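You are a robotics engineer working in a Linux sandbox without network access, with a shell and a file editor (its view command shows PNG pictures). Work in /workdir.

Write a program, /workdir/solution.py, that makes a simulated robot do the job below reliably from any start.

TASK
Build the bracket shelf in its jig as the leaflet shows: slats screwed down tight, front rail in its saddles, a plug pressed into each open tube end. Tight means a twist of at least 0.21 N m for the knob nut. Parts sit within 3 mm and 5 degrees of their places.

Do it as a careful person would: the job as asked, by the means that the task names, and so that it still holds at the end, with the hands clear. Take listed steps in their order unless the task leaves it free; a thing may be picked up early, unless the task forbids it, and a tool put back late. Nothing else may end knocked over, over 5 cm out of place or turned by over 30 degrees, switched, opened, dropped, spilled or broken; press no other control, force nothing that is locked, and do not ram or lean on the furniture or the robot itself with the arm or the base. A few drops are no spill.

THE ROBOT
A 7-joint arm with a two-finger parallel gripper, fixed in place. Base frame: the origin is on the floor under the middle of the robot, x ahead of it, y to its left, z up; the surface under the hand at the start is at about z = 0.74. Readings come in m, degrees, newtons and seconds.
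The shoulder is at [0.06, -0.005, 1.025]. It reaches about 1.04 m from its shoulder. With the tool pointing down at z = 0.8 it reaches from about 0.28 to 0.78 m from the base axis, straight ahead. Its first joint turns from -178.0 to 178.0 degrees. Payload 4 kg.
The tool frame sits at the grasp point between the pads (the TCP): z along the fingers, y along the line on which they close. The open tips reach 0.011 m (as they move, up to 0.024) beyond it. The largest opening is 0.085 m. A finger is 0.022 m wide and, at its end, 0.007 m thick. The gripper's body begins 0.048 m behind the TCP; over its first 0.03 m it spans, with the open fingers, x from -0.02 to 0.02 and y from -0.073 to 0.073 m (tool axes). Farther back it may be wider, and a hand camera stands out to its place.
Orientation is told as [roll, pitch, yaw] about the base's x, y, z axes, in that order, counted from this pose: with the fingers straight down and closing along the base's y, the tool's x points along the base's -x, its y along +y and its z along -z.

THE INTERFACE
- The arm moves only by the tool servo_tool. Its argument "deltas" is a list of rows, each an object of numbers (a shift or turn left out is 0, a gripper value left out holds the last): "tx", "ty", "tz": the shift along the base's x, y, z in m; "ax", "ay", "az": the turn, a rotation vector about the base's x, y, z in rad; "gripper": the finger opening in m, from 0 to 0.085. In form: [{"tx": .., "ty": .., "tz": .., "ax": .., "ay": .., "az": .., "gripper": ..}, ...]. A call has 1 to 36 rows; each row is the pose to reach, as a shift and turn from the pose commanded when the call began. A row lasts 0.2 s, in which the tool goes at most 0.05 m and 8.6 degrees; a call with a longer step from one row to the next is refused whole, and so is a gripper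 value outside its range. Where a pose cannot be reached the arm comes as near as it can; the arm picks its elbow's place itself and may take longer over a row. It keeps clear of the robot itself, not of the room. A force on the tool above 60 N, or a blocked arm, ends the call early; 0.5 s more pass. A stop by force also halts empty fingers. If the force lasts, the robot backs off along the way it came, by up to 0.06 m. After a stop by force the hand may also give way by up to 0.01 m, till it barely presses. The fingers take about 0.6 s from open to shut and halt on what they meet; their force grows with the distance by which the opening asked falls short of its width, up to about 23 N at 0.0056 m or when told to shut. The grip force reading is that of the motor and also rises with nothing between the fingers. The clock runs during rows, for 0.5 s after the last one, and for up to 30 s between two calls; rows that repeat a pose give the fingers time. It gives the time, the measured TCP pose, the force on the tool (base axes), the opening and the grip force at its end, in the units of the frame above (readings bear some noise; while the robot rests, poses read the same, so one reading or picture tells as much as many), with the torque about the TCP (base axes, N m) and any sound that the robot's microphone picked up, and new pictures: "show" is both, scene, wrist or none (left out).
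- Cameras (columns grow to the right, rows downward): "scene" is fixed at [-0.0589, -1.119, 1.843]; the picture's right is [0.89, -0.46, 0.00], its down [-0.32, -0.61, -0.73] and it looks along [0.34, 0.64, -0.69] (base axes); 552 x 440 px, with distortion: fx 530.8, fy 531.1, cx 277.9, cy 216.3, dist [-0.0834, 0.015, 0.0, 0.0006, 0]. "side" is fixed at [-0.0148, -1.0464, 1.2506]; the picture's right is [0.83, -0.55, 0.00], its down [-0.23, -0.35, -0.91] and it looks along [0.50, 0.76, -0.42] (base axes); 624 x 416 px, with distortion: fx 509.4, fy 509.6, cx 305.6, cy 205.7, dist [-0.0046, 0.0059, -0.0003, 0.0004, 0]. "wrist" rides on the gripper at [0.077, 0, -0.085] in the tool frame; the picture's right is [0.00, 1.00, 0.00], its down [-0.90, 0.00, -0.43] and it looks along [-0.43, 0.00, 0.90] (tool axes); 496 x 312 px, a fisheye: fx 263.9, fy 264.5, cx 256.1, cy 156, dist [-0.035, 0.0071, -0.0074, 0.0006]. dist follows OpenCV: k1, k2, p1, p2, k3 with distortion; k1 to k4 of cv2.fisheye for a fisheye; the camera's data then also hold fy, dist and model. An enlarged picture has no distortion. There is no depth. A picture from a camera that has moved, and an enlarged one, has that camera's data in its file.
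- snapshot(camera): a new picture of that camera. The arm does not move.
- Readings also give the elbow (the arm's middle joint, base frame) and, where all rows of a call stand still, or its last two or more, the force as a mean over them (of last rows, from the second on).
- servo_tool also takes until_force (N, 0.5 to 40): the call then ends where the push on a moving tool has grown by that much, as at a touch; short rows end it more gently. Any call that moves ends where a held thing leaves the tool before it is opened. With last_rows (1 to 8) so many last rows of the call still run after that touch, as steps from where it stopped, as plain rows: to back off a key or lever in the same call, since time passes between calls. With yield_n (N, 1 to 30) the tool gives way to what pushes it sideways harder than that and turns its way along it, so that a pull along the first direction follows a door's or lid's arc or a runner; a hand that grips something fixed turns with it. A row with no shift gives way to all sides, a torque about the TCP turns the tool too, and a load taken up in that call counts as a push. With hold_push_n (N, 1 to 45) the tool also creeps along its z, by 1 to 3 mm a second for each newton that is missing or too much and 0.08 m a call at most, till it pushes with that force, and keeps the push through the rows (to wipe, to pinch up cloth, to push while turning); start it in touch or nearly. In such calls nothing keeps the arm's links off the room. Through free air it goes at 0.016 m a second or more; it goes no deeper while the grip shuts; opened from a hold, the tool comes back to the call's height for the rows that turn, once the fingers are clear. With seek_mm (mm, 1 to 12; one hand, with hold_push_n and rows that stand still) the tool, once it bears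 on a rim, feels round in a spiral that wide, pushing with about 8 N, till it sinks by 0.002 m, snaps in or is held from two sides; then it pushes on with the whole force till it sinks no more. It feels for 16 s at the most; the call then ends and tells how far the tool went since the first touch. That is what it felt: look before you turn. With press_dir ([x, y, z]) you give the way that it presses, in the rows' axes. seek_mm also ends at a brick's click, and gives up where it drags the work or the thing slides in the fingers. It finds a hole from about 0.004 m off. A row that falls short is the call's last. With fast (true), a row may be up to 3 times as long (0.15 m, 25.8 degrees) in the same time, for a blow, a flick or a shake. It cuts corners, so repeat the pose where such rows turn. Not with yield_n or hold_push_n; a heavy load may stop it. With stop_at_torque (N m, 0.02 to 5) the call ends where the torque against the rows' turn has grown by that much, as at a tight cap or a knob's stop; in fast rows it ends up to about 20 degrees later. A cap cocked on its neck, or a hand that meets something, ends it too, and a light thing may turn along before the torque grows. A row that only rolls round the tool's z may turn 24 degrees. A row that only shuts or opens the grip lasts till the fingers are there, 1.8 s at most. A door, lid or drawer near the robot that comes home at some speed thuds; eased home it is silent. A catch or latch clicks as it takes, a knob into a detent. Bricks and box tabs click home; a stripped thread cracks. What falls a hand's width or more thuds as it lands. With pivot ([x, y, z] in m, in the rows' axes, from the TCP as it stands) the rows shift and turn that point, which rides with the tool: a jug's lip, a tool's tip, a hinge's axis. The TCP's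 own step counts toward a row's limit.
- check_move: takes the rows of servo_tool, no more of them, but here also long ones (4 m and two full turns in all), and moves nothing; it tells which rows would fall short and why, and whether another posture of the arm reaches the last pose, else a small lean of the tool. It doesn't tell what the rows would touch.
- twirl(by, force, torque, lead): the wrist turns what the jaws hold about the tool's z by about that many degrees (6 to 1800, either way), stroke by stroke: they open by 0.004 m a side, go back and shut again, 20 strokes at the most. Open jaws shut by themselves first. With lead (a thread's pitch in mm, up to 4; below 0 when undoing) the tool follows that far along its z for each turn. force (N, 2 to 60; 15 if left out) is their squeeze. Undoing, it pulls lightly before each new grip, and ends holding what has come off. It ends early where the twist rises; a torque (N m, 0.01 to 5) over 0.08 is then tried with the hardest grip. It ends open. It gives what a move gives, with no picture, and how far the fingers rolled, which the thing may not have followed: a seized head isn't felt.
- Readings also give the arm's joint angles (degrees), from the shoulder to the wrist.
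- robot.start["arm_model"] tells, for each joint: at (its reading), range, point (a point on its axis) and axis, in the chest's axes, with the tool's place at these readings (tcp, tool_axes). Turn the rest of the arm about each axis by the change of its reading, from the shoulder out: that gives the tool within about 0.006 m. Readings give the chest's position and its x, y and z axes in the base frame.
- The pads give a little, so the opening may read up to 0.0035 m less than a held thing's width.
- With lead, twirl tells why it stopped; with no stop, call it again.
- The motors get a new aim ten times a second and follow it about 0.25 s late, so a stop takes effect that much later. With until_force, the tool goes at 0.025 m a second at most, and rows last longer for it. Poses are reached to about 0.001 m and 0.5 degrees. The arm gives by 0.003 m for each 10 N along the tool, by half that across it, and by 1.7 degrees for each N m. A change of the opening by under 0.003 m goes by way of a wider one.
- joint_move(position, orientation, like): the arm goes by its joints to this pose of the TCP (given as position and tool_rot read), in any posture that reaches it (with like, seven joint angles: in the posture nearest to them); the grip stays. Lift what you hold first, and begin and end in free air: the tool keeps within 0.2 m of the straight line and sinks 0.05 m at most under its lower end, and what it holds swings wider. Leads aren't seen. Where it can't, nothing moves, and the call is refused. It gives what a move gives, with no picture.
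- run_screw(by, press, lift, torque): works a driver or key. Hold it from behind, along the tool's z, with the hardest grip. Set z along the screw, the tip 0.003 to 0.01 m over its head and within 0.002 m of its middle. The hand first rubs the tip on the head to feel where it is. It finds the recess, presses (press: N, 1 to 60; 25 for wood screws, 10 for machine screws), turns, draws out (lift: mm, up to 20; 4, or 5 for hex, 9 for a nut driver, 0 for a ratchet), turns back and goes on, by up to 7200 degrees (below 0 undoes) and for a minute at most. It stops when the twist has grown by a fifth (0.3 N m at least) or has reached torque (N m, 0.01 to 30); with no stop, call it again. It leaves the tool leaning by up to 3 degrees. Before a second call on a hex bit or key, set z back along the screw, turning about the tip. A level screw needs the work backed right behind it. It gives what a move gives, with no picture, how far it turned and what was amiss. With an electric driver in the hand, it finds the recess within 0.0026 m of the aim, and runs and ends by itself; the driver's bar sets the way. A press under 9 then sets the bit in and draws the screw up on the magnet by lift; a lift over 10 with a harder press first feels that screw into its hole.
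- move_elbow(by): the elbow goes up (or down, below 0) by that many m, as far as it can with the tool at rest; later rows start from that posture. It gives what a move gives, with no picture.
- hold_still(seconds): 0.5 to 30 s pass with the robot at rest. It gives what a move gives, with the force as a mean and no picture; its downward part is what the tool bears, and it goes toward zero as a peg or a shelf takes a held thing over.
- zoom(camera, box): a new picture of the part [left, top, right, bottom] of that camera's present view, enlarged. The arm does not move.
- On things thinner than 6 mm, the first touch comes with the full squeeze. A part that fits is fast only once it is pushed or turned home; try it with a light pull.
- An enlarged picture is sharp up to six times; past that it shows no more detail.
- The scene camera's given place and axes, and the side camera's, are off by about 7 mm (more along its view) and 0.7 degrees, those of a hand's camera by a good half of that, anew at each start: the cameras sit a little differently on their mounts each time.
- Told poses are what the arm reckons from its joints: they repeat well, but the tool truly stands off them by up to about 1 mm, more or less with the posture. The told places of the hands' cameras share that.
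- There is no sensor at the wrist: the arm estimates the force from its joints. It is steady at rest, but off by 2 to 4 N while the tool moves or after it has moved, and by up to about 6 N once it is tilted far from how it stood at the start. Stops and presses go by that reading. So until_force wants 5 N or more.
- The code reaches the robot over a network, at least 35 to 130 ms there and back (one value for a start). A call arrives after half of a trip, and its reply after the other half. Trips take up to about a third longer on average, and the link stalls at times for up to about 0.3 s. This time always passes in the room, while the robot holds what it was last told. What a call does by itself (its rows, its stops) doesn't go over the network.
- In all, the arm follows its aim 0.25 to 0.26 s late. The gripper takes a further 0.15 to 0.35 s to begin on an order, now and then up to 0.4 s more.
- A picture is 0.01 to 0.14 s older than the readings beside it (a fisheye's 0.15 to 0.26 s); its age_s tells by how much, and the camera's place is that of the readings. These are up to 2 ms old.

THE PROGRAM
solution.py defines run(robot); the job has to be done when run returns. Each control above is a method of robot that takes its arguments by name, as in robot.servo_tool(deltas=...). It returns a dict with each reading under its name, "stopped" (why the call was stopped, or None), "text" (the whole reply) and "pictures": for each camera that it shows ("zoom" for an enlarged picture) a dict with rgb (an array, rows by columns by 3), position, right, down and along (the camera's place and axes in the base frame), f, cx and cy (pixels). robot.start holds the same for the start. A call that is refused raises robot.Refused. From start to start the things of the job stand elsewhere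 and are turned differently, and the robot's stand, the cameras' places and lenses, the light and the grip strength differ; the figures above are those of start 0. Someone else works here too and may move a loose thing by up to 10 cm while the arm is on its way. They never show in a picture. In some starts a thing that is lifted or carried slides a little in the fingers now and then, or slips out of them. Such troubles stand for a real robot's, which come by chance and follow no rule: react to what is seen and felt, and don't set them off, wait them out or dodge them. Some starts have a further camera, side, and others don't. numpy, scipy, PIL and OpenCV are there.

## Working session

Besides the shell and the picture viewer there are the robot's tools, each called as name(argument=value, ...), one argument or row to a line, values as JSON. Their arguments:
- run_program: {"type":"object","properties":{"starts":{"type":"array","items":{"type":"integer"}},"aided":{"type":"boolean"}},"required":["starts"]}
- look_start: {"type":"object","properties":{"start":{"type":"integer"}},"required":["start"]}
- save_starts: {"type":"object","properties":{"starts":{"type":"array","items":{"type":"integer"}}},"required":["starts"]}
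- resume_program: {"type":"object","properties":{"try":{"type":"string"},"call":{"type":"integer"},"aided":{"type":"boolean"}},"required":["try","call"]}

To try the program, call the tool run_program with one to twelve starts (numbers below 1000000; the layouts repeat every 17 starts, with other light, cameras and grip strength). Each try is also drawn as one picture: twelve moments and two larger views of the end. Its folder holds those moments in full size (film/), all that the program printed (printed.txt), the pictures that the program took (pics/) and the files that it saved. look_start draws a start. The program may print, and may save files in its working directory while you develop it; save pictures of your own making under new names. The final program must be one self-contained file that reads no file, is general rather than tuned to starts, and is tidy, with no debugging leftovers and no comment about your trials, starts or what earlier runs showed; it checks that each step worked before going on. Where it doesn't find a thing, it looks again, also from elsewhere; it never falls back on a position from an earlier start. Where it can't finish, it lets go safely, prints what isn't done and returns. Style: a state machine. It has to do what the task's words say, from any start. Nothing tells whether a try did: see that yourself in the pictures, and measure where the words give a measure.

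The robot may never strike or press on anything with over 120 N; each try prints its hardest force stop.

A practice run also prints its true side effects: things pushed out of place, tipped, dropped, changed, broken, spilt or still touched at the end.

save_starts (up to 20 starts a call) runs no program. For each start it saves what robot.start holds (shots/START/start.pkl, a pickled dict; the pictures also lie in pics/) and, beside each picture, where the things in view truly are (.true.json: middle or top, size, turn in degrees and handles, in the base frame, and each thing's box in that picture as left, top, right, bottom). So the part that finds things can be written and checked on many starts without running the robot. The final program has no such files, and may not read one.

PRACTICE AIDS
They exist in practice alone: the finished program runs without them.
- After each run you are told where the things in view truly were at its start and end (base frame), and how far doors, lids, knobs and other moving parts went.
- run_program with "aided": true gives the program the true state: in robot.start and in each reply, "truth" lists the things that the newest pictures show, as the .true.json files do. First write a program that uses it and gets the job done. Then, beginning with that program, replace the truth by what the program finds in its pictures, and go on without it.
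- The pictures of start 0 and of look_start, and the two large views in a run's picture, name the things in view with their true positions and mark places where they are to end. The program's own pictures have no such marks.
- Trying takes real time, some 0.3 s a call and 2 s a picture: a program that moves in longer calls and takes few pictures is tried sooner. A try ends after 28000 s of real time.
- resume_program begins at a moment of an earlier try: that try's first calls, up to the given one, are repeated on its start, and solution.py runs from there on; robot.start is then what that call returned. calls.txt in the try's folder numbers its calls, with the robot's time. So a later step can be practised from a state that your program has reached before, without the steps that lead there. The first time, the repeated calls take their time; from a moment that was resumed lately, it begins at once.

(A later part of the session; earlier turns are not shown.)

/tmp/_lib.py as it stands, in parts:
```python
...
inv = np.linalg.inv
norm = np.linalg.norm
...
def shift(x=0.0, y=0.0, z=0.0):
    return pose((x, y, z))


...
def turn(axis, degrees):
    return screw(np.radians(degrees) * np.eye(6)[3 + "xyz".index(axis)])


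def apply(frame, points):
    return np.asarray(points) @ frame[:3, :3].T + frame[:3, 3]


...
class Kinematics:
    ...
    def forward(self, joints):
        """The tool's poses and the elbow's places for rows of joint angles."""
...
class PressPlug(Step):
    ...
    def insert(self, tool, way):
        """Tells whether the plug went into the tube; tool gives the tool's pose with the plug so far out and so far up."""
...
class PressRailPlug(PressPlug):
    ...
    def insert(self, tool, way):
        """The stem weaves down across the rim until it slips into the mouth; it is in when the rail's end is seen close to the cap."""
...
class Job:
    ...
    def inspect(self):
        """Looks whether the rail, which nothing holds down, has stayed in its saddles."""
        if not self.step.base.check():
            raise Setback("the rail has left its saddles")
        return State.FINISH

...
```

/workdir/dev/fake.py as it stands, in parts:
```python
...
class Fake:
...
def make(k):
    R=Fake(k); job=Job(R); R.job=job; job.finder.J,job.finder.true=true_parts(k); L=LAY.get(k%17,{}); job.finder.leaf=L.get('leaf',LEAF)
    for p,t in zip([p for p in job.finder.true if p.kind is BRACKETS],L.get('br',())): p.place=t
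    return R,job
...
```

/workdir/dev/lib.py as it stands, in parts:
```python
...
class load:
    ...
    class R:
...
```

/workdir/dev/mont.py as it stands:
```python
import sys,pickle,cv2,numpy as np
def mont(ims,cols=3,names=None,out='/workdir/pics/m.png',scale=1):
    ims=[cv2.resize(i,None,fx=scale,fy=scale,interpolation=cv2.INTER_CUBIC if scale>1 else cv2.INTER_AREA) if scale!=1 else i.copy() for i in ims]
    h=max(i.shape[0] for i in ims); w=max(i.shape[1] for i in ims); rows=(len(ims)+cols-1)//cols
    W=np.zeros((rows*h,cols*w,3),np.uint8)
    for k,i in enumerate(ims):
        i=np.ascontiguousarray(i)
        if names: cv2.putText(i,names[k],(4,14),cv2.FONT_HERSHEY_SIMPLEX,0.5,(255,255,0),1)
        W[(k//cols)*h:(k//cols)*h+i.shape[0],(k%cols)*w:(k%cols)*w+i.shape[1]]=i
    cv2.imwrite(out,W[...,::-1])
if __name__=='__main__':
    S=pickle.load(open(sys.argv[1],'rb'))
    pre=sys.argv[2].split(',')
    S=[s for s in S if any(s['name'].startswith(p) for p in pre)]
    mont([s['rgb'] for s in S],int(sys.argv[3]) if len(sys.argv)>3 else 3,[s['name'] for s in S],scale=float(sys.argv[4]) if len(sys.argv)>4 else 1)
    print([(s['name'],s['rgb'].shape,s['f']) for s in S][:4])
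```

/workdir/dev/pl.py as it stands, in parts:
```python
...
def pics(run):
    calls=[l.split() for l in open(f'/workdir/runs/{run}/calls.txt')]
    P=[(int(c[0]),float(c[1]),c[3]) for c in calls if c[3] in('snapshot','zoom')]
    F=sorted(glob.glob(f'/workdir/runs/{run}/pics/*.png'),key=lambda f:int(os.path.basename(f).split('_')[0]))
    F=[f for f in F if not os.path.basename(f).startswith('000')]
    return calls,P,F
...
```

run_program(
  starts=[75,76,77,78],
)

```text
start 75: the program ran to its end; ended at 2344 s after 964 calls; force stops 0; side effects: none; picture: runs/053_start75/film.png
truly, at the start (base frame, m): shelf bracket middle [0.104, -0.647, 0.752], turned 133.0 degrees; shelf bracket middle [0.057, -0.71, 0.752], turned -48.0 degrees; pine slat middle [0.468, -0.244, 0.747], turned 139.0 degrees; pine slat middle [0.533, -0.177, 0.747], turned -40.0 degrees; front rail middle [0.64, -0.174, 0.752], turned -45.0 degrees; knob nut middle [0.06, -0.455, 0.75], turned -70.0 degrees; knob nut middle [0.128, -0.372, 0.75], turned 69.0 degrees; knob nut middle [0.056, -0.641, 0.75], turned -108.0 degrees; knob nut middle [0.079, -0.706, 0.75], turned -160.0 degrees; tube plug middle [0.646, 0.027, 0.758], turned -135.0 degrees; tube plug middle [0.607, -0.013, 0.758], turned -135.0 degrees; tube plug middle [0.689, -0.016, 0.758], turned -135.0 degrees; tube plug middle [0.649, -0.055, 0.758], turned -135.0 degrees; tube plug middle [0.731, -0.058, 0.758], turned -135.0 degrees; tube plug middle [0.692, -0.098, 0.758], turned -135.0 degrees
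truly, at the end (base frame, m): shelf bracket middle [0.399, -0.317, 0.866], turned -135.0 degrees; shelf bracket middle [0.243, -0.472, 0.866], turned -135.0 degrees; pine slat middle [0.361, -0.434, 0.959], turned 45.0 degrees; pine slat middle [0.304, -0.376, 0.959], turned -135.0 degrees; front rail middle [0.257, -0.329, 0.964], turned -135.0 degrees; knob nut middle [0.284, -0.513, 0.977], turned -63.0 degrees; knob nut middle [0.439, -0.358, 0.977], turned 6.0 degrees; knob nut middle [0.381, -0.299, 0.977], turned -102.0 degrees; knob nut middle [0.225, -0.454, 0.977], turned 158.0 degrees; tube plug middle [0.322, -0.552, 0.951], turned 134.0 degrees; tube plug middle [0.478, -0.397, 0.951], turned -135.0 degrees; tube plug middle [0.156, -0.384, 0.939], turned -135.0 degrees; tube plug middle [0.312, -0.229, 0.939], turned 46.0 degrees; tube plug middle [0.16, -0.426, 0.964], turned -45.0 degrees; tube plug middle [0.354, -0.231, 0.964], turned -45.0 degrees
plug in the right arm: the plug slipped out of the fingers
plug in the right arm: the plug slipped out of the fingers
plug in the rail's right end: the plug slipped out of the fingers

start 76: the program ran to its end; ended at 2091 s after 820 calls; force stops 0; side effects: none; picture: runs/053_start76/film.png
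truly, at the start (base frame, m): shelf bracket middle [0.072, -0.633, 0.752], turned 129.0 degrees; shelf bracket middle [-0.03, -0.667, 0.752], turned 20.0 degrees; pine slat middle [0.42, -0.208, 0.747], turned -39.0 degrees; pine slat middle [0.506, -0.155, 0.747], turned -47.0 degrees; front rail middle [0.529, -0.079, 0.752], turned 135.0 degrees; knob nut middle [0.001, -0.514, 0.75], turned -148.0 degrees; knob nut middle [0.172, -0.285, 0.75], turned -92.0 degrees; knob nut middle [0.082, -0.418, 0.75], turned 78.0 degrees; knob nut middle [0.285, -0.599, 0.75], turned -82.0 degrees; tube plug middle [0.611, 0.062, 0.758], turned -135.0 degrees; tube plug middle [0.571, 0.023, 0.758], turned -135.0 degrees; tube plug middle [0.653, 0.02, 0.758], turned -135.0 degrees; tube plug middle [0.614, -0.02, 0.758], turned -135.0 degrees; tube plug middle [0.696, -0.023, 0.758], turned -135.0 degrees; tube plug middle [0.656, -0.062, 0.758], turned -135.0 degrees
truly, at the end (base frame, m): shelf bracket middle [0.363, -0.281, 0.866], turned -135.0 degrees; shelf bracket middle [0.208, -0.437, 0.866], turned -135.0 degrees; pine slat middle [0.325, -0.4, 0.959], turned -135.0 degrees; pine slat middle [0.268, -0.341, 0.959], turned -135.0 degrees; front rail middle [0.222, -0.293, 0.964], turned 45.0 degrees; knob nut middle [0.345, -0.263, 0.977], turned -111.0 degrees; knob nut middle [0.404, -0.322, 0.977], turned -54.0 degrees; knob nut middle [0.19, -0.419, 0.977], turned 11.0 degrees; knob nut middle [0.248, -0.478, 0.977], turned -133.0 degrees; tube plug middle [0.287, -0.517, 0.951], turned 135.0 degrees; tube plug middle [0.442, -0.361, 0.951], turned 135.0 degrees; tube plug middle [0.121, -0.349, 0.939], turned 45.0 degrees; tube plug middle [0.276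, -0.193, 0.939], turned 45.0 degrees; tube plug middle [0.125, -0.39, 0.964], turned -45.0 degrees; tube plug middle [0.319, -0.195, 0.964], turned -45.0 degrees
left bracket: the bracket slipped out of the fingers

start 77: the program ran to its end; ended at 2456 s after 1067 calls; force stops 0; side effects: none; picture: runs/053_start77/film.png
truly, at the start (base frame, m): shelf bracket middle [0.139, -0.629, 0.752], turned 125.0 degrees; shelf bracket middle [0.039, -0.649, 0.752], turned 124.0 degrees; pine slat middle [0.497, -0.217, 0.747], turned -41.0 degrees; pine slat middle [0.596, -0.2, 0.747], turned -45.0 degrees; front rail middle [0.692, -0.131, 0.752], turned -35.0 degrees; knob nut middle [0.275, -0.539, 0.75], turned 46.0 degrees; knob nut middle [0.154, -0.657, 0.75], turned -116.0 degrees; knob nut middle [0.082, -0.551, 0.75], turned -137.0 degrees; knob nut middle [0.173, -0.34, 0.75], turned 32.0 degrees; tube plug middle [0.682, 0.062, 0.758], turned -135.0 degrees; tube plug middle [0.642, 0.022, 0.758], turned -135.0 degrees; tube plug middle [0.724, 0.02, 0.758], turned -135.0 degrees; tube plug middle [0.684, -0.02, 0.758], turned -135.0 degrees; tube plug middle [0.766, -0.023, 0.758], turned -135.0 degrees; tube plug middle [0.727, -0.062, 0.758], turned -135.0 degrees
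truly, at the end (base frame, m): shelf bracket middle [0.434, -0.282, 0.866], turned -135.0 degrees; shelf bracket middle [0.279, -0.437, 0.866], turned -135.0 degrees; pine slat middle [0.396, -0.4, 0.959], turned -135.0 degrees; pine slat middle [0.339, -0.341, 0.959], turned -135.0 degrees; front rail middle [0.292, -0.293, 0.964], turned -135.0 degrees; knob nut middle [0.474, -0.322, 0.977], turned 7.0 degrees; knob nut middle [0.261, -0.419, 0.977], turned -126.0 degrees; knob nut middle [0.416, -0.264, 0.977], turned -109.0 degrees; knob nut middle [0.319, -0.478, 0.977], turned -142.0 degrees; tube plug middle [0.358, -0.517, 0.951], turned 135.0 degrees; tube plug middle [0.513, -0.361, 0.951], turned -135.0 degrees; tube plug middle [0.192, -0.349, 0.939], turned 45.0 degrees; tube plug middle [0.346, -0.194, 0.939], turned 45.0 degrees; tube plug middle [0.195, -0.391, 0.964], turned -45.0 degrees; tube plug middle [0.389, -0.196, 0.964], turned -45.0 degrees
plug in the right arm: the plug slipped out of the fingers
back slat: the fingers met something beside the slat
back slat: the slat slipped out of the fingers
back right knob nut: the knob has shifted in the fingers
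plug in the rail's right end: the plug slipped out of the fingers

start 78: the program ran to its end; ended at 2091 s after 992 calls; force stops 0; side effects: shelf knob1 on the floor; picture: runs/053_start78/film.png
truly, at the start (base frame, m): shelf bracket middle [0.115, -0.593, 0.752], turned 135.0 degrees; shelf bracket middle [0.068, -0.583, 0.752], turned -44.0 degrees; pine slat middle [0.443, -0.16, 0.747], turned -37.0 degrees; pine slat middle [0.57, -0.128, 0.747], turned -41.0 degrees; front rail middle [0.595, -0.05, 0.752], turned -42.0 degrees; knob nut middle [0.262, -0.189, 0.75], turned 20.0 degrees; knob nut middle [0.092, -0.553, 0.75], turned -149.0 degrees; knob nut middle [0.145, -0.299, 0.75], turned 35.0 degrees; knob nut middle [0.129, -0.606, 0.75], turned -151.0 degrees; tube plug middle [0.646, 0.097, 0.758], turned -135.0 degrees; tube plug middle [0.607, 0.058, 0.758], turned -135.0 degrees; tube plug middle [0.689, 0.055, 0.758], turned -135.0 degrees; tube plug middle [0.649, 0.015, 0.758], turned -135.0 degrees; tube plug middle [0.731, 0.013, 0.758], turned -135.0 degrees; tube plug middle [0.692, -0.027, 0.758], turned -135.0 degrees
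truly, at the end (base frame, m): shelf bracket middle [0.398, -0.246, 0.866], turned -135.0 degrees; shelf bracket middle [0.243, -0.401, 0.866], turned -135.0 degrees; pine slat middle [0.36, -0.364, 0.959], turned -135.0 degrees; pine slat middle [0.303, -0.305, 0.959], turned -135.0 degrees; front rail middle [0.595, -0.05, 0.752], turned -42.0 degrees; knob nut middle [0.283, -0.442, 0.977], turned -74.0 degrees; knob nut middle [0.619, -0.093, 0.012], turned -125.0 degrees; knob nut middle [0.438, -0.286, 0.977], turned -10.0 degrees; knob nut middle [0.38, -0.228, 0.977], turned -123.0 degrees; tube plug middle [0.31, -0.158, 0.939], turned 45.0 degrees; tube plug middle [0.477, -0.325, 0.951], turned -135.0 degrees; tube plug middle [0.156, -0.313, 0.939], turned 45.0 degrees; tube plug middle [0.322, -0.481, 0.951], turned 135.0 degrees; tube plug middle [0.731, 0.013, 0.758], turned -135.0 degrees; tube plug middle [0.692, -0.027, 0.758], turned -135.0 degrees; shelf leaflet middle [0.337, -0.812, 0.873], turned -141.0 degrees
front left knob nut: the knob slipped out of the fingers
front right knob nut: no knob is in sight
front right knob nut: no knob is in sight
front right knob nut: no knob is in sight
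front right knob nut: no knob is in sight
front right knob nut: no knob is in sight
front right knob nut: no knob is in sight
front right knob nut: no knob is in sight
front right knob nut: no knob is in sight
front right knob nut: no knob is in sight
front right knob nut: no knob is in sight
not done: front right knob nut
not done: front rail
not done: plug in the rail's left end
not done: plug in the rail's right end
```

```bash
cd /workdir; ls runs/053_start78 | head; grep -n -i -E "thud|left the tool|slip|lands" runs/053_start78/calls.txt | head; head -3 runs/053_start78/calls.txt | cut -c1-250; cat dev/pl.py
```

```text
calls.txt
film
film.png
pics
printed.txt
solution.py
1 0.1 s snapshot
2 2.4 s servo_tool
3 5.6 s joint_move
import sys,glob,json,os,numpy as np
sys.path.insert(0,'/workdir/dev')
def pics(run):
    calls=[l.split() for l in open(f'/workdir/runs/{run}/calls.txt')]
    P=[(int(c[0]),float(c[1]),c[3]) for c in calls if c[3] in('snapshot','zoom')]
    F=sorted(glob.glob(f'/workdir/runs/{run}/pics/*.png'),key=lambda f:int(os.path.basename(f).split('_')[0]))
    F=[f for f in F if not os.path.basename(f).startswith('000')]
    return calls,P,F
if __name__=='__main__':
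    run=sys.argv[1]; calls,P,F=pics(run); print(len(P),len(F))
    a,b=map(int,sys.argv[2:4]); d={p[0]:f for p,f in zip(P,F)}
    out=[]
    for c in calls[a-1:b]:
        s=f'{c[0]}:{float(c[1]):.0f}{c[3][:2]}'
        if int(c[0]) in d:
            f=d[int(c[0])]; j=json.load(open(f[:-3]+'json')); s+=f"[#{os.path.basename(f).split('_')[0]} {(np.array(j['position'])*1000).round().astype(int).tolist()}]".replace(', ',',')
        out.append(s)
    print(' '.join(out))
    if len(sys.argv)>4:
        import cv2; from mont import mont
        sel=[int(x) for x in sys.argv[4].split(',')]
        ims=[cv2.imread(d[k])[...,::-1] for k in sel]; W=int(sys.argv[6]) if len(sys.argv)>6 else 380
        mont([cv2.resize(i,(W,int(W*i.shape[0]/i.shape[1])),interpolation=cv2.INTER_AREA) for i in ims],int(sys.argv[5]),[str(k) for k in sel])
```

View /workdir/runs/053_start78/film.png

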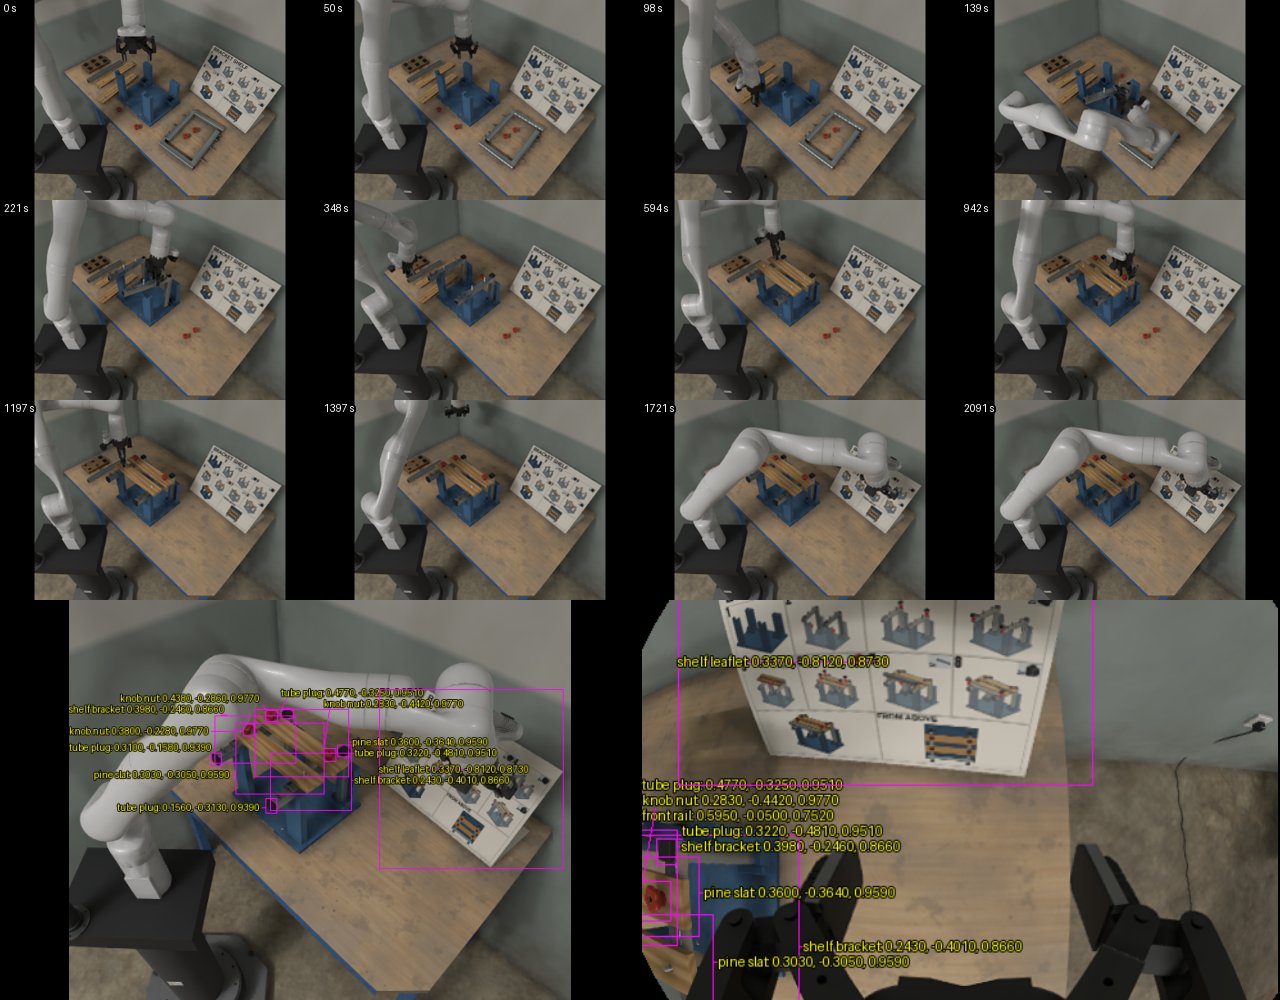

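```bash
cd /workdir; awk '$2>930 && $2<1060' runs/053_start78/calls.txt | awk '{print $1}' | sed -n '1p;$p' > /tmp/ab; cat /tmp/ab; python3 dev/pl.py 053_start78 $(cat /tmp/ab) | cut -c1-3000; ls runs/053_start78/film
```

```text
365
447
204 204
365:942tw 366:943se 367:944se 368:945se 369:945zo[#419 [224,-395,1122]] 370:947se 371:948jo 372:951jo 373:952jo 374:953se 375:953zo[#425 [36,-502,916]] 376:954se 377:956se 378:958se 379:960se 380:962jo 381:963jo 382:965se 383:966se 384:968se 385:970jo 386:972jo 387:973se 388:973sn[#438 [261,-265,1158]] 389:976jo 390:978jo 391:979se 392:979sn[#442 [-50,-631,1131]] 393:982jo 394:982se 395:982sn[#445 [134,-504,1130]] 396:984jo 397:985se 398:985sn[#448 [272,-387,1128]] 399:988jo 400:988se 401:988sn[#451 [138,-329,1131]] 402:992jo 403:993se 404:993sn[#455 [348,-351,1159]] 405:996jo 406:996se 407:997sn[#458 [696,-23,1131]] 408:999jo 409:1000se 410:1000sn[#461 [569,-178,1130]] 411:1002jo 412:1003se 413:1003sn[#464 [430,-352,1128]] 414:1006jo 415:1006se 416:1006sn[#467 [764,-269,1182]] 417:1009jo 418:1010se 419:1010sn[#470 [573,-420,1182]] 420:1011jo 421:1014jo 422:1017jo 423:1020jo 424:1023jo 425:1024jo 426:1025se 427:1025sn[#478 [479,-102,1179]] 428:1028jo 429:1029se 430:1029sn[#481 [348,-268,1312]] 431:1033jo 432:1036jo 433:1039jo 434:1042jo 435:1043se 436:1043sn[#487 [99,-483,1179]] 437:1045jo 438:1047jo 439:1048se 440:1048sn[#492 [94,-735,1212]] 441:1052se 442:1054jo 443:1055se 444:1055zo[#496 [206,-616,916]] 445:1056se 446:1058se 447:1060se
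00_0s.png
01_50s.png
02_98s.png
03_139s.png
04_221s.png
05_348s.png
06_594s.png
07_942s.png
08_1197s.png
09_1397s.png
10_1721s.png
11_2091s.png
```

```bash
cd /workdir; cat > /tmp/sl.py <<'EOF'
import glob,re,os
rows=[]
for f in sorted(glob.glob('runs/*/log.txt'))+sorted(glob.glob('runs/*/printed.txt')):
    L=[l for l in open(f,errors='ignore') if re.match(r'\s+\[\d+\] ',l)]
    if not L: continue
    prev=None; grip=None
    P=[]
    for l in L:
        m=re.match(r'\s+\[(\d+)\] (\w+) .*t=([\d.]+) p=\[([^\]]*)\].* w=([\d.]+)(.*)',l)
        if m: P.append((int(m[1]),m[2],float(m[3]),[float(x) for x in m[4].split()],float(m[5]),m[6]))
    for i,p in enumerate(P):
        if i and p[4]<P[i-1][4]-4 and p[4]>10 and 'left the tool' not in p[5]: grip=i
        if 'left the tool' in p[5] and grip is not None:
            g=P[grip]
            rows.append((f.split('/')[1],p[0],p[1],round(g[4]),round(p[2]-g[2],1),i-grip,round(p[3][2]-740),p[5].strip()[:70]))
for r in rows: print(*r)
EOF
python3 /tmp/sl.py | cut -c1-150 | tail -60; grep -h -c "" /dev/null; grep -H "slipped" runs/04[4-9]*/printed.txt runs/05[13]*/printed.txt | cut -c1-120 | head -40
```

```text
0
runs/044_start53/printed.txt:plug in the left upright: the plug slipped out of the fingers
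runs/044_start53/printed.txt:plug in the right upright: the plug slipped out of the fingers
runs/044_start53/printed.txt:back slat: the slat slipped out of the fingers
runs/044_start53/printed.txt:back right knob nut: the knob slipped out of the fingers
runs/044_start53/printed.txt:front right knob nut: the knob slipped out of the fingers
runs/044_start53/printed.txt:front rail: the rail slipped out of the fingers
runs/044_start57/printed.txt:left bracket: the bracket slipped out of the fingers
runs/044_start57/printed.txt:left bracket: the bracket slipped out of the fingers
runs/044_start57/printed.txt:left bracket: the bracket slipped out of the fingers
runs/044_start58/printed.txt:left bracket: the knob slipped out of the fingers
runs/044_start58/printed.txt:left bracket: the bracket slipped out of the fingers
runs/046_start59/printed.txt:left bracket: the knob slipped out of the fingers
runs/046_start59/printed.txt:right bracket: the bracket slipped out of the fingers
runs/046_start59/printed.txt:plug in the left arm: the plug slipped out of the fingers
runs/046_start59/printed.txt:plug in the right arm: the plug slipped out of the fingers
runs/046_start59/printed.txt:front slat: the slat slipped out of the fingers
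runs/046_start60/printed.txt:left bracket: the bracket slipped out of the fingers
runs/046_start60/printed.txt:right bracket: the bracket slipped out of the fingers
runs/046_start60/printed.txt:plug in the left upright: the plug slipped out of the fingers
runs/046_start60/printed.txt:plug in the left upright: the plug slipped out of the fingers
runs/046_start60/printed.txt:plug in the right upright: the plug slipped out of the fingers
runs/046_start60/printed.txt:plug in the right arm: the plug slipped out of the fingers
runs/046_start60/printed.txt:front slat: the slat slipped out of the fingers
runs/046_start60/printed.txt:back right knob nut: the knob slipped out of the fingers
runs/046_start60/printed.txt:front rail: the rail slipped out of the fingers
runs/046_start60/printed.txt:plug in the rail's left end: the plug slipped out of the fingers
runs/046_start60/printed.txt:plug in the rail's left end: the plug slipped out of the fingers
runs/046_start60/printed.txt:plug in the rail's right end: the plug slipped out of the fingers
runs/046_start61/printed.txt:left bracket: the knob slipped out of the fingers
runs/046_start61/printed.txt:plug in the left arm: the plug slipped out of the fingers
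runs/046_start61/printed.txt:plug in the right arm: the plug slipped out of the fingers
runs/046_start61/printed.txt:back slat: the slat slipped out of the fingers
runs/046_start61/printed.txt:front slat: the slat slipped out of the fingers
runs/046_start61/printed.txt:back right knob nut: the knob slipped out of the fingers
runs/046_start61/printed.txt:front left knob nut: the knob slipped out of the fingers
runs/046_start61/printed.txt:front right knob nut: the knob slipped out of the fingers
runs/046_start61/printed.txt:front rail: the rail slipped out of the fingers
runs/046_start61/printed.txt:front rail: the rail slipped out of the fingers
runs/046_start62/printed.txt:plug in the right upright: the plug slipped out of the fingers
runs/046_start62/printed.txt:plug in the right arm: the plug slipped out of the fingersTraceback (most recent call last):
  File "/tmp/sl.py", line 10, in <module>
    if m: P.append((int(m[1]),m[2],float(m[3]),[float(x) for x in m[4].split()],float(m[5]),m[6]))
                                                ~~~~~^^^
ValueError: could not convert string to float: '0.3074,'
```

```bash
cd /workdir; sed -i 's/for x in m\[4\].split()/for x in m[4].replace(","," ").split()/' /tmp/sl.py; python3 /tmp/sl.py | cut -c1-150 | tail -50;  grep -H "slipped" runs/04[57-9]*/printed.txt runs/05[13]*/printed.txt | cut -c1-120 | head -40; cat dev/drop.py | head -30
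```

```text
036_start5 61 servo 25 5.0 3 264 stopped in row 1: the held thing left the tool; the commanded pose is 
025_start0 232 joint 55 5.3 2 299 stopped: the held thing left the tool; the commanded pose is now the m
029_start0 327 joint 25 9.4 3 198 heard: thud | stopped: the held thing left the tool; the commanded pos
runs/047_start65/printed.txt:left bracket: the bracket slipped out of the fingers
runs/047_start66/printed.txt:plug in the right arm: the plug slipped out of the fingers
runs/049_start17/printed.txt:left bracket: the knob slipped out of the fingers
runs/049_start17/printed.txt:left bracket: the bracket slipped out of the fingers
runs/049_start17/printed.txt:plug in the left arm: the plug slipped out of the fingers
runs/049_start17/printed.txt:plug in the left arm: the plug slipped out of the fingers
runs/049_start17/printed.txt:plug in the right arm: the plug slipped out of the fingers
runs/049_start17/printed.txt:front slat: the slat slipped out of the fingers
runs/049_start17/printed.txt:back left knob nut: the knob slipped out of the fingers
runs/049_start17/printed.txt:front right knob nut: the knob slipped out of the fingers
runs/049_start17/printed.txt:front rail: the rail slipped out of the fingers
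runs/049_start17/printed.txt:plug in the rail's left end: the plug slipped out of the fingers
runs/049_start18/printed.txt:left bracket: the bracket slipped out of the fingers
runs/049_start21/printed.txt:left bracket: the bracket slipped out of the fingers
runs/049_start21/printed.txt:right bracket: the bracket slipped out of the fingers
runs/049_start21/printed.txt:plug in the left arm: the plug slipped out of the fingers
runs/049_start21/printed.txt:back right knob nut: the knob slipped out of the fingers
runs/049_start21/printed.txt:front left knob nut: the knob slipped out of the fingers
runs/049_start21/printed.txt:plug in the rail's left end: the plug slipped out of the fingers
runs/049_start21/printed.txt:plug in the rail's right end: the plug slipped out of the fingers
runs/049_start23/printed.txt:left bracket: the bracket slipped out of the fingers
runs/049_start23/printed.txt:plug in the left arm: the plug slipped out of the fingers
runs/049_start23/printed.txt:plug in the right arm: the plug slipped out of the fingers
runs/049_start23/printed.txt:back slat: the slat slipped out of the fingers
runs/049_start23/printed.txt:front slat: the slat slipped out of the fingers
runs/049_start23/printed.txt:front rail: the rail slipped out of the fingers
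runs/051_start67/printed.txt:front rail: the rail slipped out of the fingers
runs/051_start70/printed.txt:front rail: the rail slipped out of the fingers
runs/051_start70/printed.txt:plug in the rail's left end: the plug slipped out of the fingers
runs/051_start70/printed.txt:plug in the rail's left end: the plug slipped out of the fingers
runs/051_start71/printed.txt:plug in the left arm: the plug slipped out of the fingers
runs/051_start73/printed.txt:plug in the right arm: the plug slipped out of the fingers
runs/051_start73/printed.txt:plug in the rail's right end: the plug slipped out of the fingers
runs/051_start74/printed.txt:left bracket: the bracket slipped out of the fingers
runs/051_start74/printed.txt:plug in the rail's left end: the plug slipped out of the fingers
runs/053_start75/printed.txt:plug in the right arm: the plug slipped out of the fingers
runs/053_start75/printed.txt:plug in the right arm: the plug slipped out of the fingers
runs/053_start75/printed.txt:plug in the rail's right end: the plug slipped out of the fingers
runs/053_start76/printed.txt:left bracket: the bracket slipped out of the fingers
runs/053_start77/printed.txt:plug in the right arm: the plug slipped out of the fingers

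# practice only: let go of a part at a random point of its carry
RNG=np.random.default_rng(int(time.time()*1e6)%1000003)
ODDS={'bracket':0.5,'plug':0.2,'slat':0.6,'knob':0.25,'rail':0.8}
DROPPED=set(); JOB=[None]
_travel=Arm.travel
def _t(self,goal,joints,things,risk):
    key=JOB[0].step.name
    if not self.held or key in DROPPED or RNG.random()>ODDS[self.held.kind.name]: return _travel(self,goal,joints,things,risk)
    route=next(self.planner.routes(self.joints,joints,self.balls(),things,risk),None)
    if route is None: return False
    path=np.vstack([np.linspace(a,b,int(np.abs(b-a).max())+2) for a,b in zip([self.joints,*route],route)])
    if len(path)<20: return _travel(self,goal,joints,things,risk)
    i=int(RNG.uniform(0.03,1)*(len(path)-8)); q=path[i]; tools=self.planner.kinematics.forward(path[i:i+9:2])[0]
    if not _travel(self,tools[0],q,things,risk): return False
    DROPPED.add(key); J=inv(JOB[0].bench.jig.place)
    print('DROP',self.held.kind.name,'for',key,'at',((J@tools[2])[:3,3]*1000).round(),'share',round(i/len(path),2),'call',NCALL[0])
    held=self.held; self.held=None
    self.follow([t for a,b in zip([self.aim,*tools[1:]],tools[1:]) for t in between(a,b,0.04,7)],opening=min(self.opening+0.03,0.085)); self.open_to(0); self.held=held
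    self.follow([self.aim])
Arm.travel=_t
_run=Job.run
def _jr(self,*a): JOB[0]=self; return _run(self,*a)
Job.run=_jr
def _r2(self):
    print('  (call',NCALL[0],'t',self.arm.reading['t'],')'); log('== RECOVER')
    snap(self,f'r{NCALL[0]}'); save()
    if self.step.tries>3:
        print('GIVE UP',self.step.name)
        if not self.step.kind.small: return State.FINISH
```

```bash
cd /workdir; cat > /tmp/tours.py <<'EOF'
import sys,json,os,numpy as np
sys.path.insert(0,'/workdir/dev')
from pl import pics
for run in sys.argv[1:]:
    calls,P,F=pics(run); d={p[0]:f for p,f in zip(P,F)}
    msgs=[l.strip() for l in open(f'/workdir/runs/{run}/printed.txt')]
    kinds=[p[2] for p in P]; starts=[]; i=0
    while i<len(P):
        j=i
        while j<len(P) and kinds[j]=='snapshot': j+=1
        if j-i>=13: starts.append(P[i][0])
        i=j+1
    print('==',run,len(starts),len(msgs))
    for s,m in zip(starts,msgs):
        if 'slipped' not in m: continue
        out=[]
        z=[p[0] for p in P if p[0]<s][-2]
        for c in calls[max(z-1,s-24):s]:
            t=f'{c[3][:2]}{float(c[1])-float(calls[int(c[0])-2][1]):.1f}'
            if int(c[0]) in d:
                j=json.load(open(d[int(c[0])][:-3]+'json')); t=f"{c[0]}{(np.array(j['position'])*1000).round().astype(int).tolist()}".replace(', ',',')
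            out.append(t)
        print(m[:45],'|',' '.join(out))
EOF
python3 /tmp/tours.py 047_start65 047_start66 051_start67 051_start70 051_start71 051_start73 051_start74 053_start75 053_start76 053_start77 053_start78 | cut -c1-420
```

```text
== 047_start65 2 3
left bracket: the bracket slipped out of the  | 201[426,-344,1089] se0.9 se1.2 se1.5 se1.1 se1.6 se1.9 se0.8 209[444,-362,1127] se1.2 se1.4 jo3.3 jo3.3 jo3.3 se0.7 216[186,-259,1131]
== 047_start66 1 1
plug in the right arm: the plug slipped out o | 275[733,79,915] se0.9 se2.2 se1.2 se1.6 jo4.9 jo3.5 se1.2 se0.9 284[351,-287,1053] se1.6 jo1.7 jo3.5 jo3.6 jo1.5 se0.8 291[371,50,1158]
== 051_start67 11 13
front rail: the rail slipped out of the finge | 530[209,-437,1118] se1.3 jo2.5 jo2.3 se0.8 535[696,-150,956] se1.4 se2.0 se1.7 se1.6 se1.1 se1.3 se1.6 jo3.7 jo3.6 se0.8 546[289,-295,1132]
== 051_start70 12 14
front rail: the rail slipped out of the finge | 488[476,-37,965] se4.9 jo3.7 jo3.7 se0.8 493[571,-135,954] se1.4 se2.2 se1.1 se1.6 jo3.1 se1.2 se1.2 se2.0 jo3.7 se0.8 504[224,-300,1158]
plug in the rail's left end: the plug slipped | 665[251,-327,1198] se0.8 667[251,-327,1198] se1.8 jo3.1 jo3.0 jo3.0 jo3.0 se0.8 674[184,-260,1132]
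plug in the rail's left end: the plug slipped | 763[250,-327,1198] se0.8 765[250,-327,1198] se2.3 jo3.1 jo3.0 jo3.0 jo2.9 se0.8 772[184,-260,1132]
== 051_start71 2 2
plug in the left arm: the plug slipped out of | 301[536,-90,1137] jo1.3 jo4.2 jo4.3 jo4.3 jo4.2 jo1.2 se0.8 309[243,-281,1134] se1.8 jo2.8 jo2.8 se0.8 314[324,-189,1131]
== 051_start73 10 13
plug in the right arm: the plug slipped out o | 230[461,451,931] se0.9 se2.2 se1.7 se1.5 jo4.0 jo3.1 jo3.2 jo2.0 se1.0 se0.9 241[516,462,862] se1.4 jo2.7 jo2.8 se0.8 246[266,48,1131]
plug in the rail's right end: the plug slippe | 1147[360,47,1198] se0.8 1149[360,47,1198] se1.8 jo3.0 jo2.9 jo2.8 jo3.0 se0.8 1156[266,48,1132]
== 051_start74 12 14
left bracket: the bracket slipped out of the  | 32[515,25,1129] se10.5 jo2.0 se0.8 36[539,-297,951] se1.6 se2.2 se1.2 se1.5 se1.0 se1.2 se1.8 jo1.2 jo3.8 jo3.5 jo1.2 se0.7 49[319,-53,1158]
plug in the rail's left end: the plug slipped | 677[357,-53,1197] se0.7 679[357,-53,1197] se2.0 jo3.1 jo3.1 jo3.1 jo3.1 se0.8 686[262,-53,1131]
== 053_start75 3 3
plug in the right arm: the plug slipped out o | 252[640,-65,932] se1.1 se2.2 se1.7 se1.6 jo6.8 jo2.7 jo2.7 jo1.9 se1.4 se1.5 se1.3 se0.9 265[227,-635,873] se1.9 jo4.3 jo3.8 jo3.9 jo2.9 se0.8 272[219,-294,1133]
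plug in the right arm: the plug slipped out o | 337[181,-591,918] se0.9 se2.0 se1.8 se2.4 jo4.3 jo2.8 jo3.1 se1.2 se0.9 347[42,-530,1071] se1.7 jo4.2 jo3.4 se0.9 352[218,-293,1132]
plug in the rail's right end: the plug slippe | 805[286,-361,1198] se0.8 807[286,-361,1198] se2.0 jo3.1 jo3.0 jo3.0 jo3.0 se0.9 814[218,-294,1132]
== 053_start76 1 1
left bracket: the bracket slipped out of the  | se1.7 se1.3 se1.4 se1.5 se1.0 jo3.2 jo3.0 jo3.0 jo3.0 se0.8 90[242,-510,1128] se1.6 se2.1 se1.6 se2.0 se1.3 se1.2 se1.8 jo3.0 jo3.0 jo3.0 jo3.0 se0.8 103[183,-258,1132]
== 053_start77 5 5
plug in the right arm: the plug slipped out o | 242[677,69,930] se1.0 se2.3 se1.3 se1.6 jo9.0 jo3.9 jo2.6 se1.2 se0.8 252[70,-585,863] se1.6 jo1.6 jo3.8 jo3.7 jo2.3 se0.8 259[256,-258,1132]
back slat: the slat slipped out of the finger | 448[443,-10,960] se15.3 jo4.5 jo4.3 se1.1 453[570,-283,932] se1.2 se2.0 se1.7 se2.0 se1.1 se2.3 se1.6 jo1.3 jo4.2 jo4.2 jo1.1 se0.8 466[256,-257,1132]
plug in the rail's right end: the plug slippe | 927[323,-324,1198] se0.8 929[323,-324,1198] se1.9 jo3.0 jo2.8 jo2.8 jo2.8 se0.9 936[256,-257,1132]
== 053_start78 2 15
front left knob nut: the knob slipped out of  | 369[224,-395,1122] se1.6 jo1.2 jo3.2 jo1.1 se0.8 375[36,-502,916] se1.0 se2.1 se1.8 se1.7 jo2.4 jo1.1 se1.4 se1.2 se1.8 jo2.4 jo2.3 se0.8 388[261,-265,1158]
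```

```bash
cd /workdir; sed -e 's/z=\[p\[0\] for p in P if p\[0\]<s\]\[-2\]/z=0/; s/s-24/s-48/' -e "s/if 'slipped' not in m/if 'slipped' not in m or \"rail's\" not in m/" /tmp/tours.py > /tmp/tours2.py; python3 /tmp/tours2.py 051_start70 051_start73 051_start74 053_start75 053_start77 | cut -c1-620
```

```text
== 051_start70 12 14
plug in the rail's left end: the plug slipped | se1.4 se1.4 jo2.0 jo1.9 se0.8 632[569,-185,917] se0.9 se1.9 se1.7 se1.6 se1.1 se1.2 jo1.3 jo3.9 jo1.1 se0.8 643[190,-266,1198] se0.7 645[190,-266,1198] se0.8 647[190,-266,1198] se1.5 jo2.8 jo2.8 se2.1 se1.7 se1.0 se1.1 se1.4 jo3.2 jo3.2 se0.8 659[251,-327,1198] se0.7 661[251,-327,1198] se0.7 663[251,-327,1198] se1.1 665[251,-327,1198] se0.8 667[251,-327,1198] se1.8 jo3.1 jo3.0 jo3.0 jo3.0 se0.8 674[184,-260,1132]
plug in the rail's left end: the plug slipped | jo5.1 jo2.8 se0.8 728[645,-231,1009] jo4.6 jo4.4 se0.7 732[540,-65,936] jo2.3 jo2.2 jo3.6 se0.7 737[461,-48,896] se13.2 jo1.3 jo3.9 jo3.9 jo3.9 jo3.9 jo1.1 se0.7 746[562,-192,919] se0.8 se2.2 se2.1 se1.6 jo4.0 se1.2 se1.2 jo2.7 jo2.5 se0.8 757[250,-327,1198] se0.8 759[250,-327,1198] se0.7 761[250,-327,1198] se1.0 763[250,-327,1198] se0.8 765[250,-327,1198] se2.3 jo3.1 jo3.0 jo3.0 jo2.9 se0.8 772[184,-260,1132]
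== 051_start73 10 13
plug in the rail's right end: the plug slippe | jo4.4 se0.8 1111[285,-141,1024] jo3.9 se0.8 1114[101,-374,965] se8.9 jo3.3 se0.8 1118[282,-192,955] se1.4 se2.0 se2.1 se1.6 jo3.2 jo1.2 jo2.1 se1.7 se2.0 se1.2 se1.8 jo3.5 jo3.3 se0.8 1133[360,47,1197] se0.8 1135[360,47,1198] se0.8 1137[360,47,1198] se1.1 1139[360,47,1198] se0.8 1141[360,47,1198] se1.2 1143[360,47,1198] se0.8 1145[360,47,1198] se1.1 1147[360,47,1198] se0.8 1149[360,47,1198] se1.8 jo3.0 jo2.9 jo2.8 jo3.0 se0.8 1156[266,48,1132]
== 051_start74 12 14
plug in the rail's left end: the plug slipped | se0.8 640[389,418,930] se1.6 se2.0 se1.6 se1.6 jo5.9 jo2.8 se1.4 se2.4 se1.2 se1.3 se1.3 jo2.2 jo2.4 se0.7 655[482,272,916] se0.8 se2.2 se1.7 se1.5 jo4.4 jo3.1 jo4.8 se0.7 664[315,222,1074] se0.8 se1.2 se1.3 se1.9 jo3.2 se0.8 671[357,-53,1197] se0.7 673[357,-53,1197] se0.7 675[357,-53,1197] se1.1 677[357,-53,1197] se0.7 679[357,-53,1197] se2.0 jo3.1 jo3.1 jo3.1 jo3.1 se0.8 686[262,-53,1131]
== 053_start75 3 3
plug in the rail's right end: the plug slippe | 767[286,-361,1199] se1.6 jo3.6 jo3.6 se0.9 772[683,-107,932] se1.0 se2.0 se1.7 se1.7 jo5.0 jo3.4 se1.4 se2.5 se1.2 se1.4 se1.8 jo2.2 jo2.1 se0.9 787[604,-108,917] se0.9 se2.2 se1.9 se1.7 jo3.0 jo2.9 jo3.2 se1.2 se1.3 jo2.4 se0.8 799[286,-361,1198] se0.9 801[286,-361,1198] se0.9 803[286,-361,1198] se0.9 805[286,-361,1198] se0.8 807[286,-361,1198] se2.0 jo3.1 jo3.0 jo3.0 jo3.0 se0.9 814[218,-294,1132]
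== 053_start77 5 5
plug in the rail's right end: the plug slippe | 889[324,-324,1198] se0.9 891[324,-324,1198] se1.9 jo3.7 jo3.7 se0.8 896[721,-71,932] se0.9 se2.2 se1.7 se1.6 jo5.3 jo3.0 se1.4 se2.7 se1.2 se1.4 se1.6 jo2.1 jo2.0 se0.8 911[641,-70,917] se0.9 se2.2 se1.7 se1.6 jo4.9 jo3.0 se1.2 jo2.6 se0.8 921[323,-324,1198] se0.7 923[323,-324,1198] se0.8 925[323,-324,1198] se0.9 927[323,-324,1198] se0.8 929[323,-324,1198] se1.9 jo3.0 jo2.8 jo2.8 jo2.8 se0.9 936[256,-257,1132]
```

```bash
cd /workdir; cat > /tmp/dr.py <<'EOF'
exec(open('/workdir/dev/lib.py').read())
import re,glob
JT=pickle.load(open('/workdir/dev/jigs_true.pkl','rb'))
for f in sorted(glob.glob('runs/04[1-9]*/printed.txt')):
    d=os.path.dirname(f); k=int(d.split('start')[1]); J=shift(JT[k%17][0],JT[k%17][1],0.74)@turn('z',JT[k%17][2])
    if not os.path.exists(d+'/log.txt'): continue
    log=open(d+'/log.txt',errors='ignore').read().split('\n')
    for l in open(f):
        m=re.match(r'DROP (\w+) for (.*) at \[(.*)\] share (\S+) call (\d+)',l)
        if not m or m[1] not in('plug','knob'): continue
        p=np.array([float(x) for x in m[3].split()])[:3]; c=int(m[5])
        i=next((i for i,x in enumerate(log) if x.startswith(f'  [{c+1}] ')),None)
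        if i is None: continue
        found=None; n=0
        for x in log[i:]:
            n+= x.startswith('== RECOVER')
            if n>1: break
            mm=re.match(r'\s+IDENTIFY (\w+) True from .* to \[([^\]]*)\]',x)
            if mm and mm[1]==m[1]: found=apply(inv(J),np.array([float(y) for y in mm[2].split()])/1000)*1000; break
        print(os.path.basename(d),m[1],p.round().astype(int).tolist(),'->',None if found is None else (found.round().astype(int).tolist(),int(norm((found-p)[:2]))))
EOF
timeout 200 python3 /tmp/dr.py | cut -c1-100 | head -70
```

```text
Traceback (most recent call last):
  File "/tmp/dr.py", line 5, in <module>
    d=os.path.dirname(f); k=int(d.split('start')[1]); J=shift(JT[k%17][0],JT[k%17][1],0.74)@turn('z',JT[k%17][2])
      ^^
NameError: name 'os' is not defined. Did you forget to import 'os'?
```

```bash
cd /workdir; sed -i 's/^import re,glob/import re,glob,os/' /tmp/dr.py; timeout 200 python3 /tmp/dr.py | cut -c1-100 | head -70
```

```text
044_start53 plug [-3, 212, 264] -> None
044_start53 plug [31, 237, 198] -> None
044_start53 knob [-143, -302, 72] -> ([-158, -301, 16], 15)
044_start53 knob [-115, -164, 278] -> ([-289, -174, 11], 174)
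044_start58 knob [-65, -138, 235] -> ([-85, -188, 10], 53)
046_start59 knob [-111, -274, 83] -> ([-33, -245, 16], 83)
046_start59 plug [-277, 160, 224] -> ([-225, 45, 13], 126)
046_start59 plug [12, 436, 84] -> ([46, 423, 16], 36)
046_start60 plug [-26, 177, 265] -> ([-33, 163, 19], 15)
046_start60 plug [47, -81, 316] -> None
046_start60 plug [156, 115, 55] -> ([121, 98, 13], 38)
046_start60 knob [-158, -267, 264] -> None
046_start60 plug [-133, 304, 86] -> ([-183, 346, 13], 64)
046_start60 plug [-79, 385, 80] -> ([-35, 427, 15], 60)
046_start61 knob [-201, -237, 202] -> ([-261, -260, 15], 64)
046_start61 plug [-182, 505, 90] -> ([-232, 514, 13], 50)
046_start61 plug [4, 364, 92] -> ([51, 422, 15], 74)
046_start61 knob [-227, -298, 70] -> ([-310, -273, 16], 86)
046_start61 knob [-71, -16, 314] -> ([-64, -34, 237], 19)
046_start62 plug [11, -42, 265] -> ([-104, 134, 26], 209)
046_start62 plug [169, 46, 109] -> ([116, -105, 13], 159)
046_start62 knob [-85, -196, 262] -> ([-77, -358, 11], 162)
046_start62 plug [-18, 316, 65] -> ([-30, 280, 14], 37)
046_start62 plug [-96, -197, 267] -> None
049_start17 plug [-173, 251, 224] -> None
049_start17 plug [-28, 495, 132] -> None
049_start17 knob [180, 48, 56] -> ([180, 84, 17], 36)
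049_start17 knob [-138, -367, 145] -> ([-194, -229, 17], 148)
049_start17 plug [89, 231, 54] -> ([92, 225, 15], 6)
049_start21 plug [-216, 215, 163] -> ([-91, 249, 19], 129)
049_start21 knob [-64, -98, 343] -> ([-96, -55, 225], 53)
049_start21 knob [-52, -313, 132] -> ([-66, -286, 11], 30)
049_start21 plug [-102, 338, 64] -> ([-133, 306, 17], 44)
049_start21 plug [-135, 402, 76] -> ([-161, 433, 14], 40)
049_start23 plug [-144, -244, 161] -> ([-195, -337, 13], 105)
049_start23 plug [-186, 482, 93] -> None
```

```bash
cd /workdir; cat > dev/expo.py <<'EOF'
import sys; ARGS=sys.argv[1:]; sys.argv=sys.argv[:1]
exec(open('/workdir/dev/fake.py').read())
from scipy.special import ndtr
import collections
def pfloor(J,pts):
    x,y,z=apply(inv(J),pts).T; s=0.45*np.clip(z,0,None)+0.01
    return ndtr(-(x+0.32)/s)+ndtr(-(y+0.6)/s)
E=collections.defaultdict(lambda:np.zeros(2))
def add(s,pts,dt,what):
    a=s.job.arm
    if a.held is None or not a.held.kind.small: return
    st=[f.function for f in inspect.stack()[2:12]]
    n=s.job.step.name; n='knob' if 'knob' in n else 'upright' if 'upright' in n else 'arm' if ' arm' in n else 'rail' if "rail's" in n else 'prep'
    ph='down' if 'put_down' in st else 'carry' if 'carry' in st else 'pick' if 'pick' in st else 'seat'
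    E[n,ph]+=[dt,dt*pfloor(s.job.bench.jig.place,np.atleast_2d(pts)).mean()]
_sv,_jm=Fake.servo_tool,Fake.joint_move
def sv(s,deltas,**o):
    a,t=s.aim[:3,3].copy(),s.t; r=_sv(s,deltas,**o); add(s,np.linspace(a,s.aim[:3,3],5),s.t-t,'s'); return r
def jm(s,*a,**k):
    q,t=s.q.copy(),s.t; r=_jm(s,*a,**k); add(s,s.K.forward(np.linspace(q,s.q,12))[0][:,:3,3],s.t-t,'j'); return r
Fake.servo_tool,Fake.joint_move=sv,jm
for k in map(int,ARGS):
    t0=time.time(); R,job=make(k); job.run(); print('layout',k,'sim',round(R.t),'cpu',round(time.time()-t0),'hits',[w[:2] for w in R.worst if 'push_home' not in w[2]][:4],flush=True)
for key,v in sorted(E.items()): print(key,(v/len(ARGS)).round(2))
print('total',(sum(E.values())/len(ARGS)).round(2))
EOF
(timeout 400 python3 dev/expo.py 7 8 0 > /tmp/o1 2>&1 &  timeout 400 python3 dev/expo.py 9 10 5 > /tmp/o2 2>&1; wait); grep -v "^   " /tmp/o1 | cut -c1-150; grep -v "^   " /tmp/o2 | cut -c1-150
```

```text
layout 7 sim 642 cpu 32 hits []
layout 8 sim 752 cpu 38 hits []
layout 0 sim 645 cpu 32 hits []
('arm', 'carry') [23.14  3.14]
('arm', 'down') [26.1   0.17]
('arm', 'pick') [6.4 0. ]
('arm', 'seat') [2.   0.64]
('knob', 'carry') [18.97  0.69]
('knob', 'down') [1.62 0.  ]
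('knob', 'pick') [6.93 0.02]
('knob', 'seat') [14.33  0.79]
('prep', 'down') [16.29  1.27]
('prep', 'pick') [2.67 0.07]
('rail', 'carry') [23.05  0.49]
('rail', 'down') [21.95  0.  ]
('rail', 'pick') [6.4 0. ]
('rail', 'seat') [2.   0.33]
('upright', 'carry') [10.32  0.08]
('upright', 'pick') [3.2 0. ]
('upright', 'seat') [2.   0.01]
total [187.38   7.73]
layout 9 sim 615 cpu 33 hits []
layout 10 sim 636 cpu 36 hits []
layout 5 sim 634 cpu 30 hits []
('arm', 'carry') [19.37  2.43]
('arm', 'down') [24.42  0.02]
('arm', 'pick') [6.4  0.01]
('arm', 'seat') [2.   0.64]
('knob', 'carry') [18.21  0.61]
('knob', 'pick') [6.4  0.02]
('knob', 'seat') [14.2   0.79]
('prep', 'down') [18.85  0.98]
('prep', 'pick') [2.67 0.11]
('rail', 'carry') [20.99  0.6 ]
('rail', 'down') [20.14  0.  ]
('rail', 'pick') [6.4 0. ]
('rail', 'seat') [2.   0.33]
('upright', 'carry') [8.97 0.05]
('upright', 'pick') [3.2 0. ]
('upright', 'seat') [2.   0.01]
total [176.21   6.59]
```

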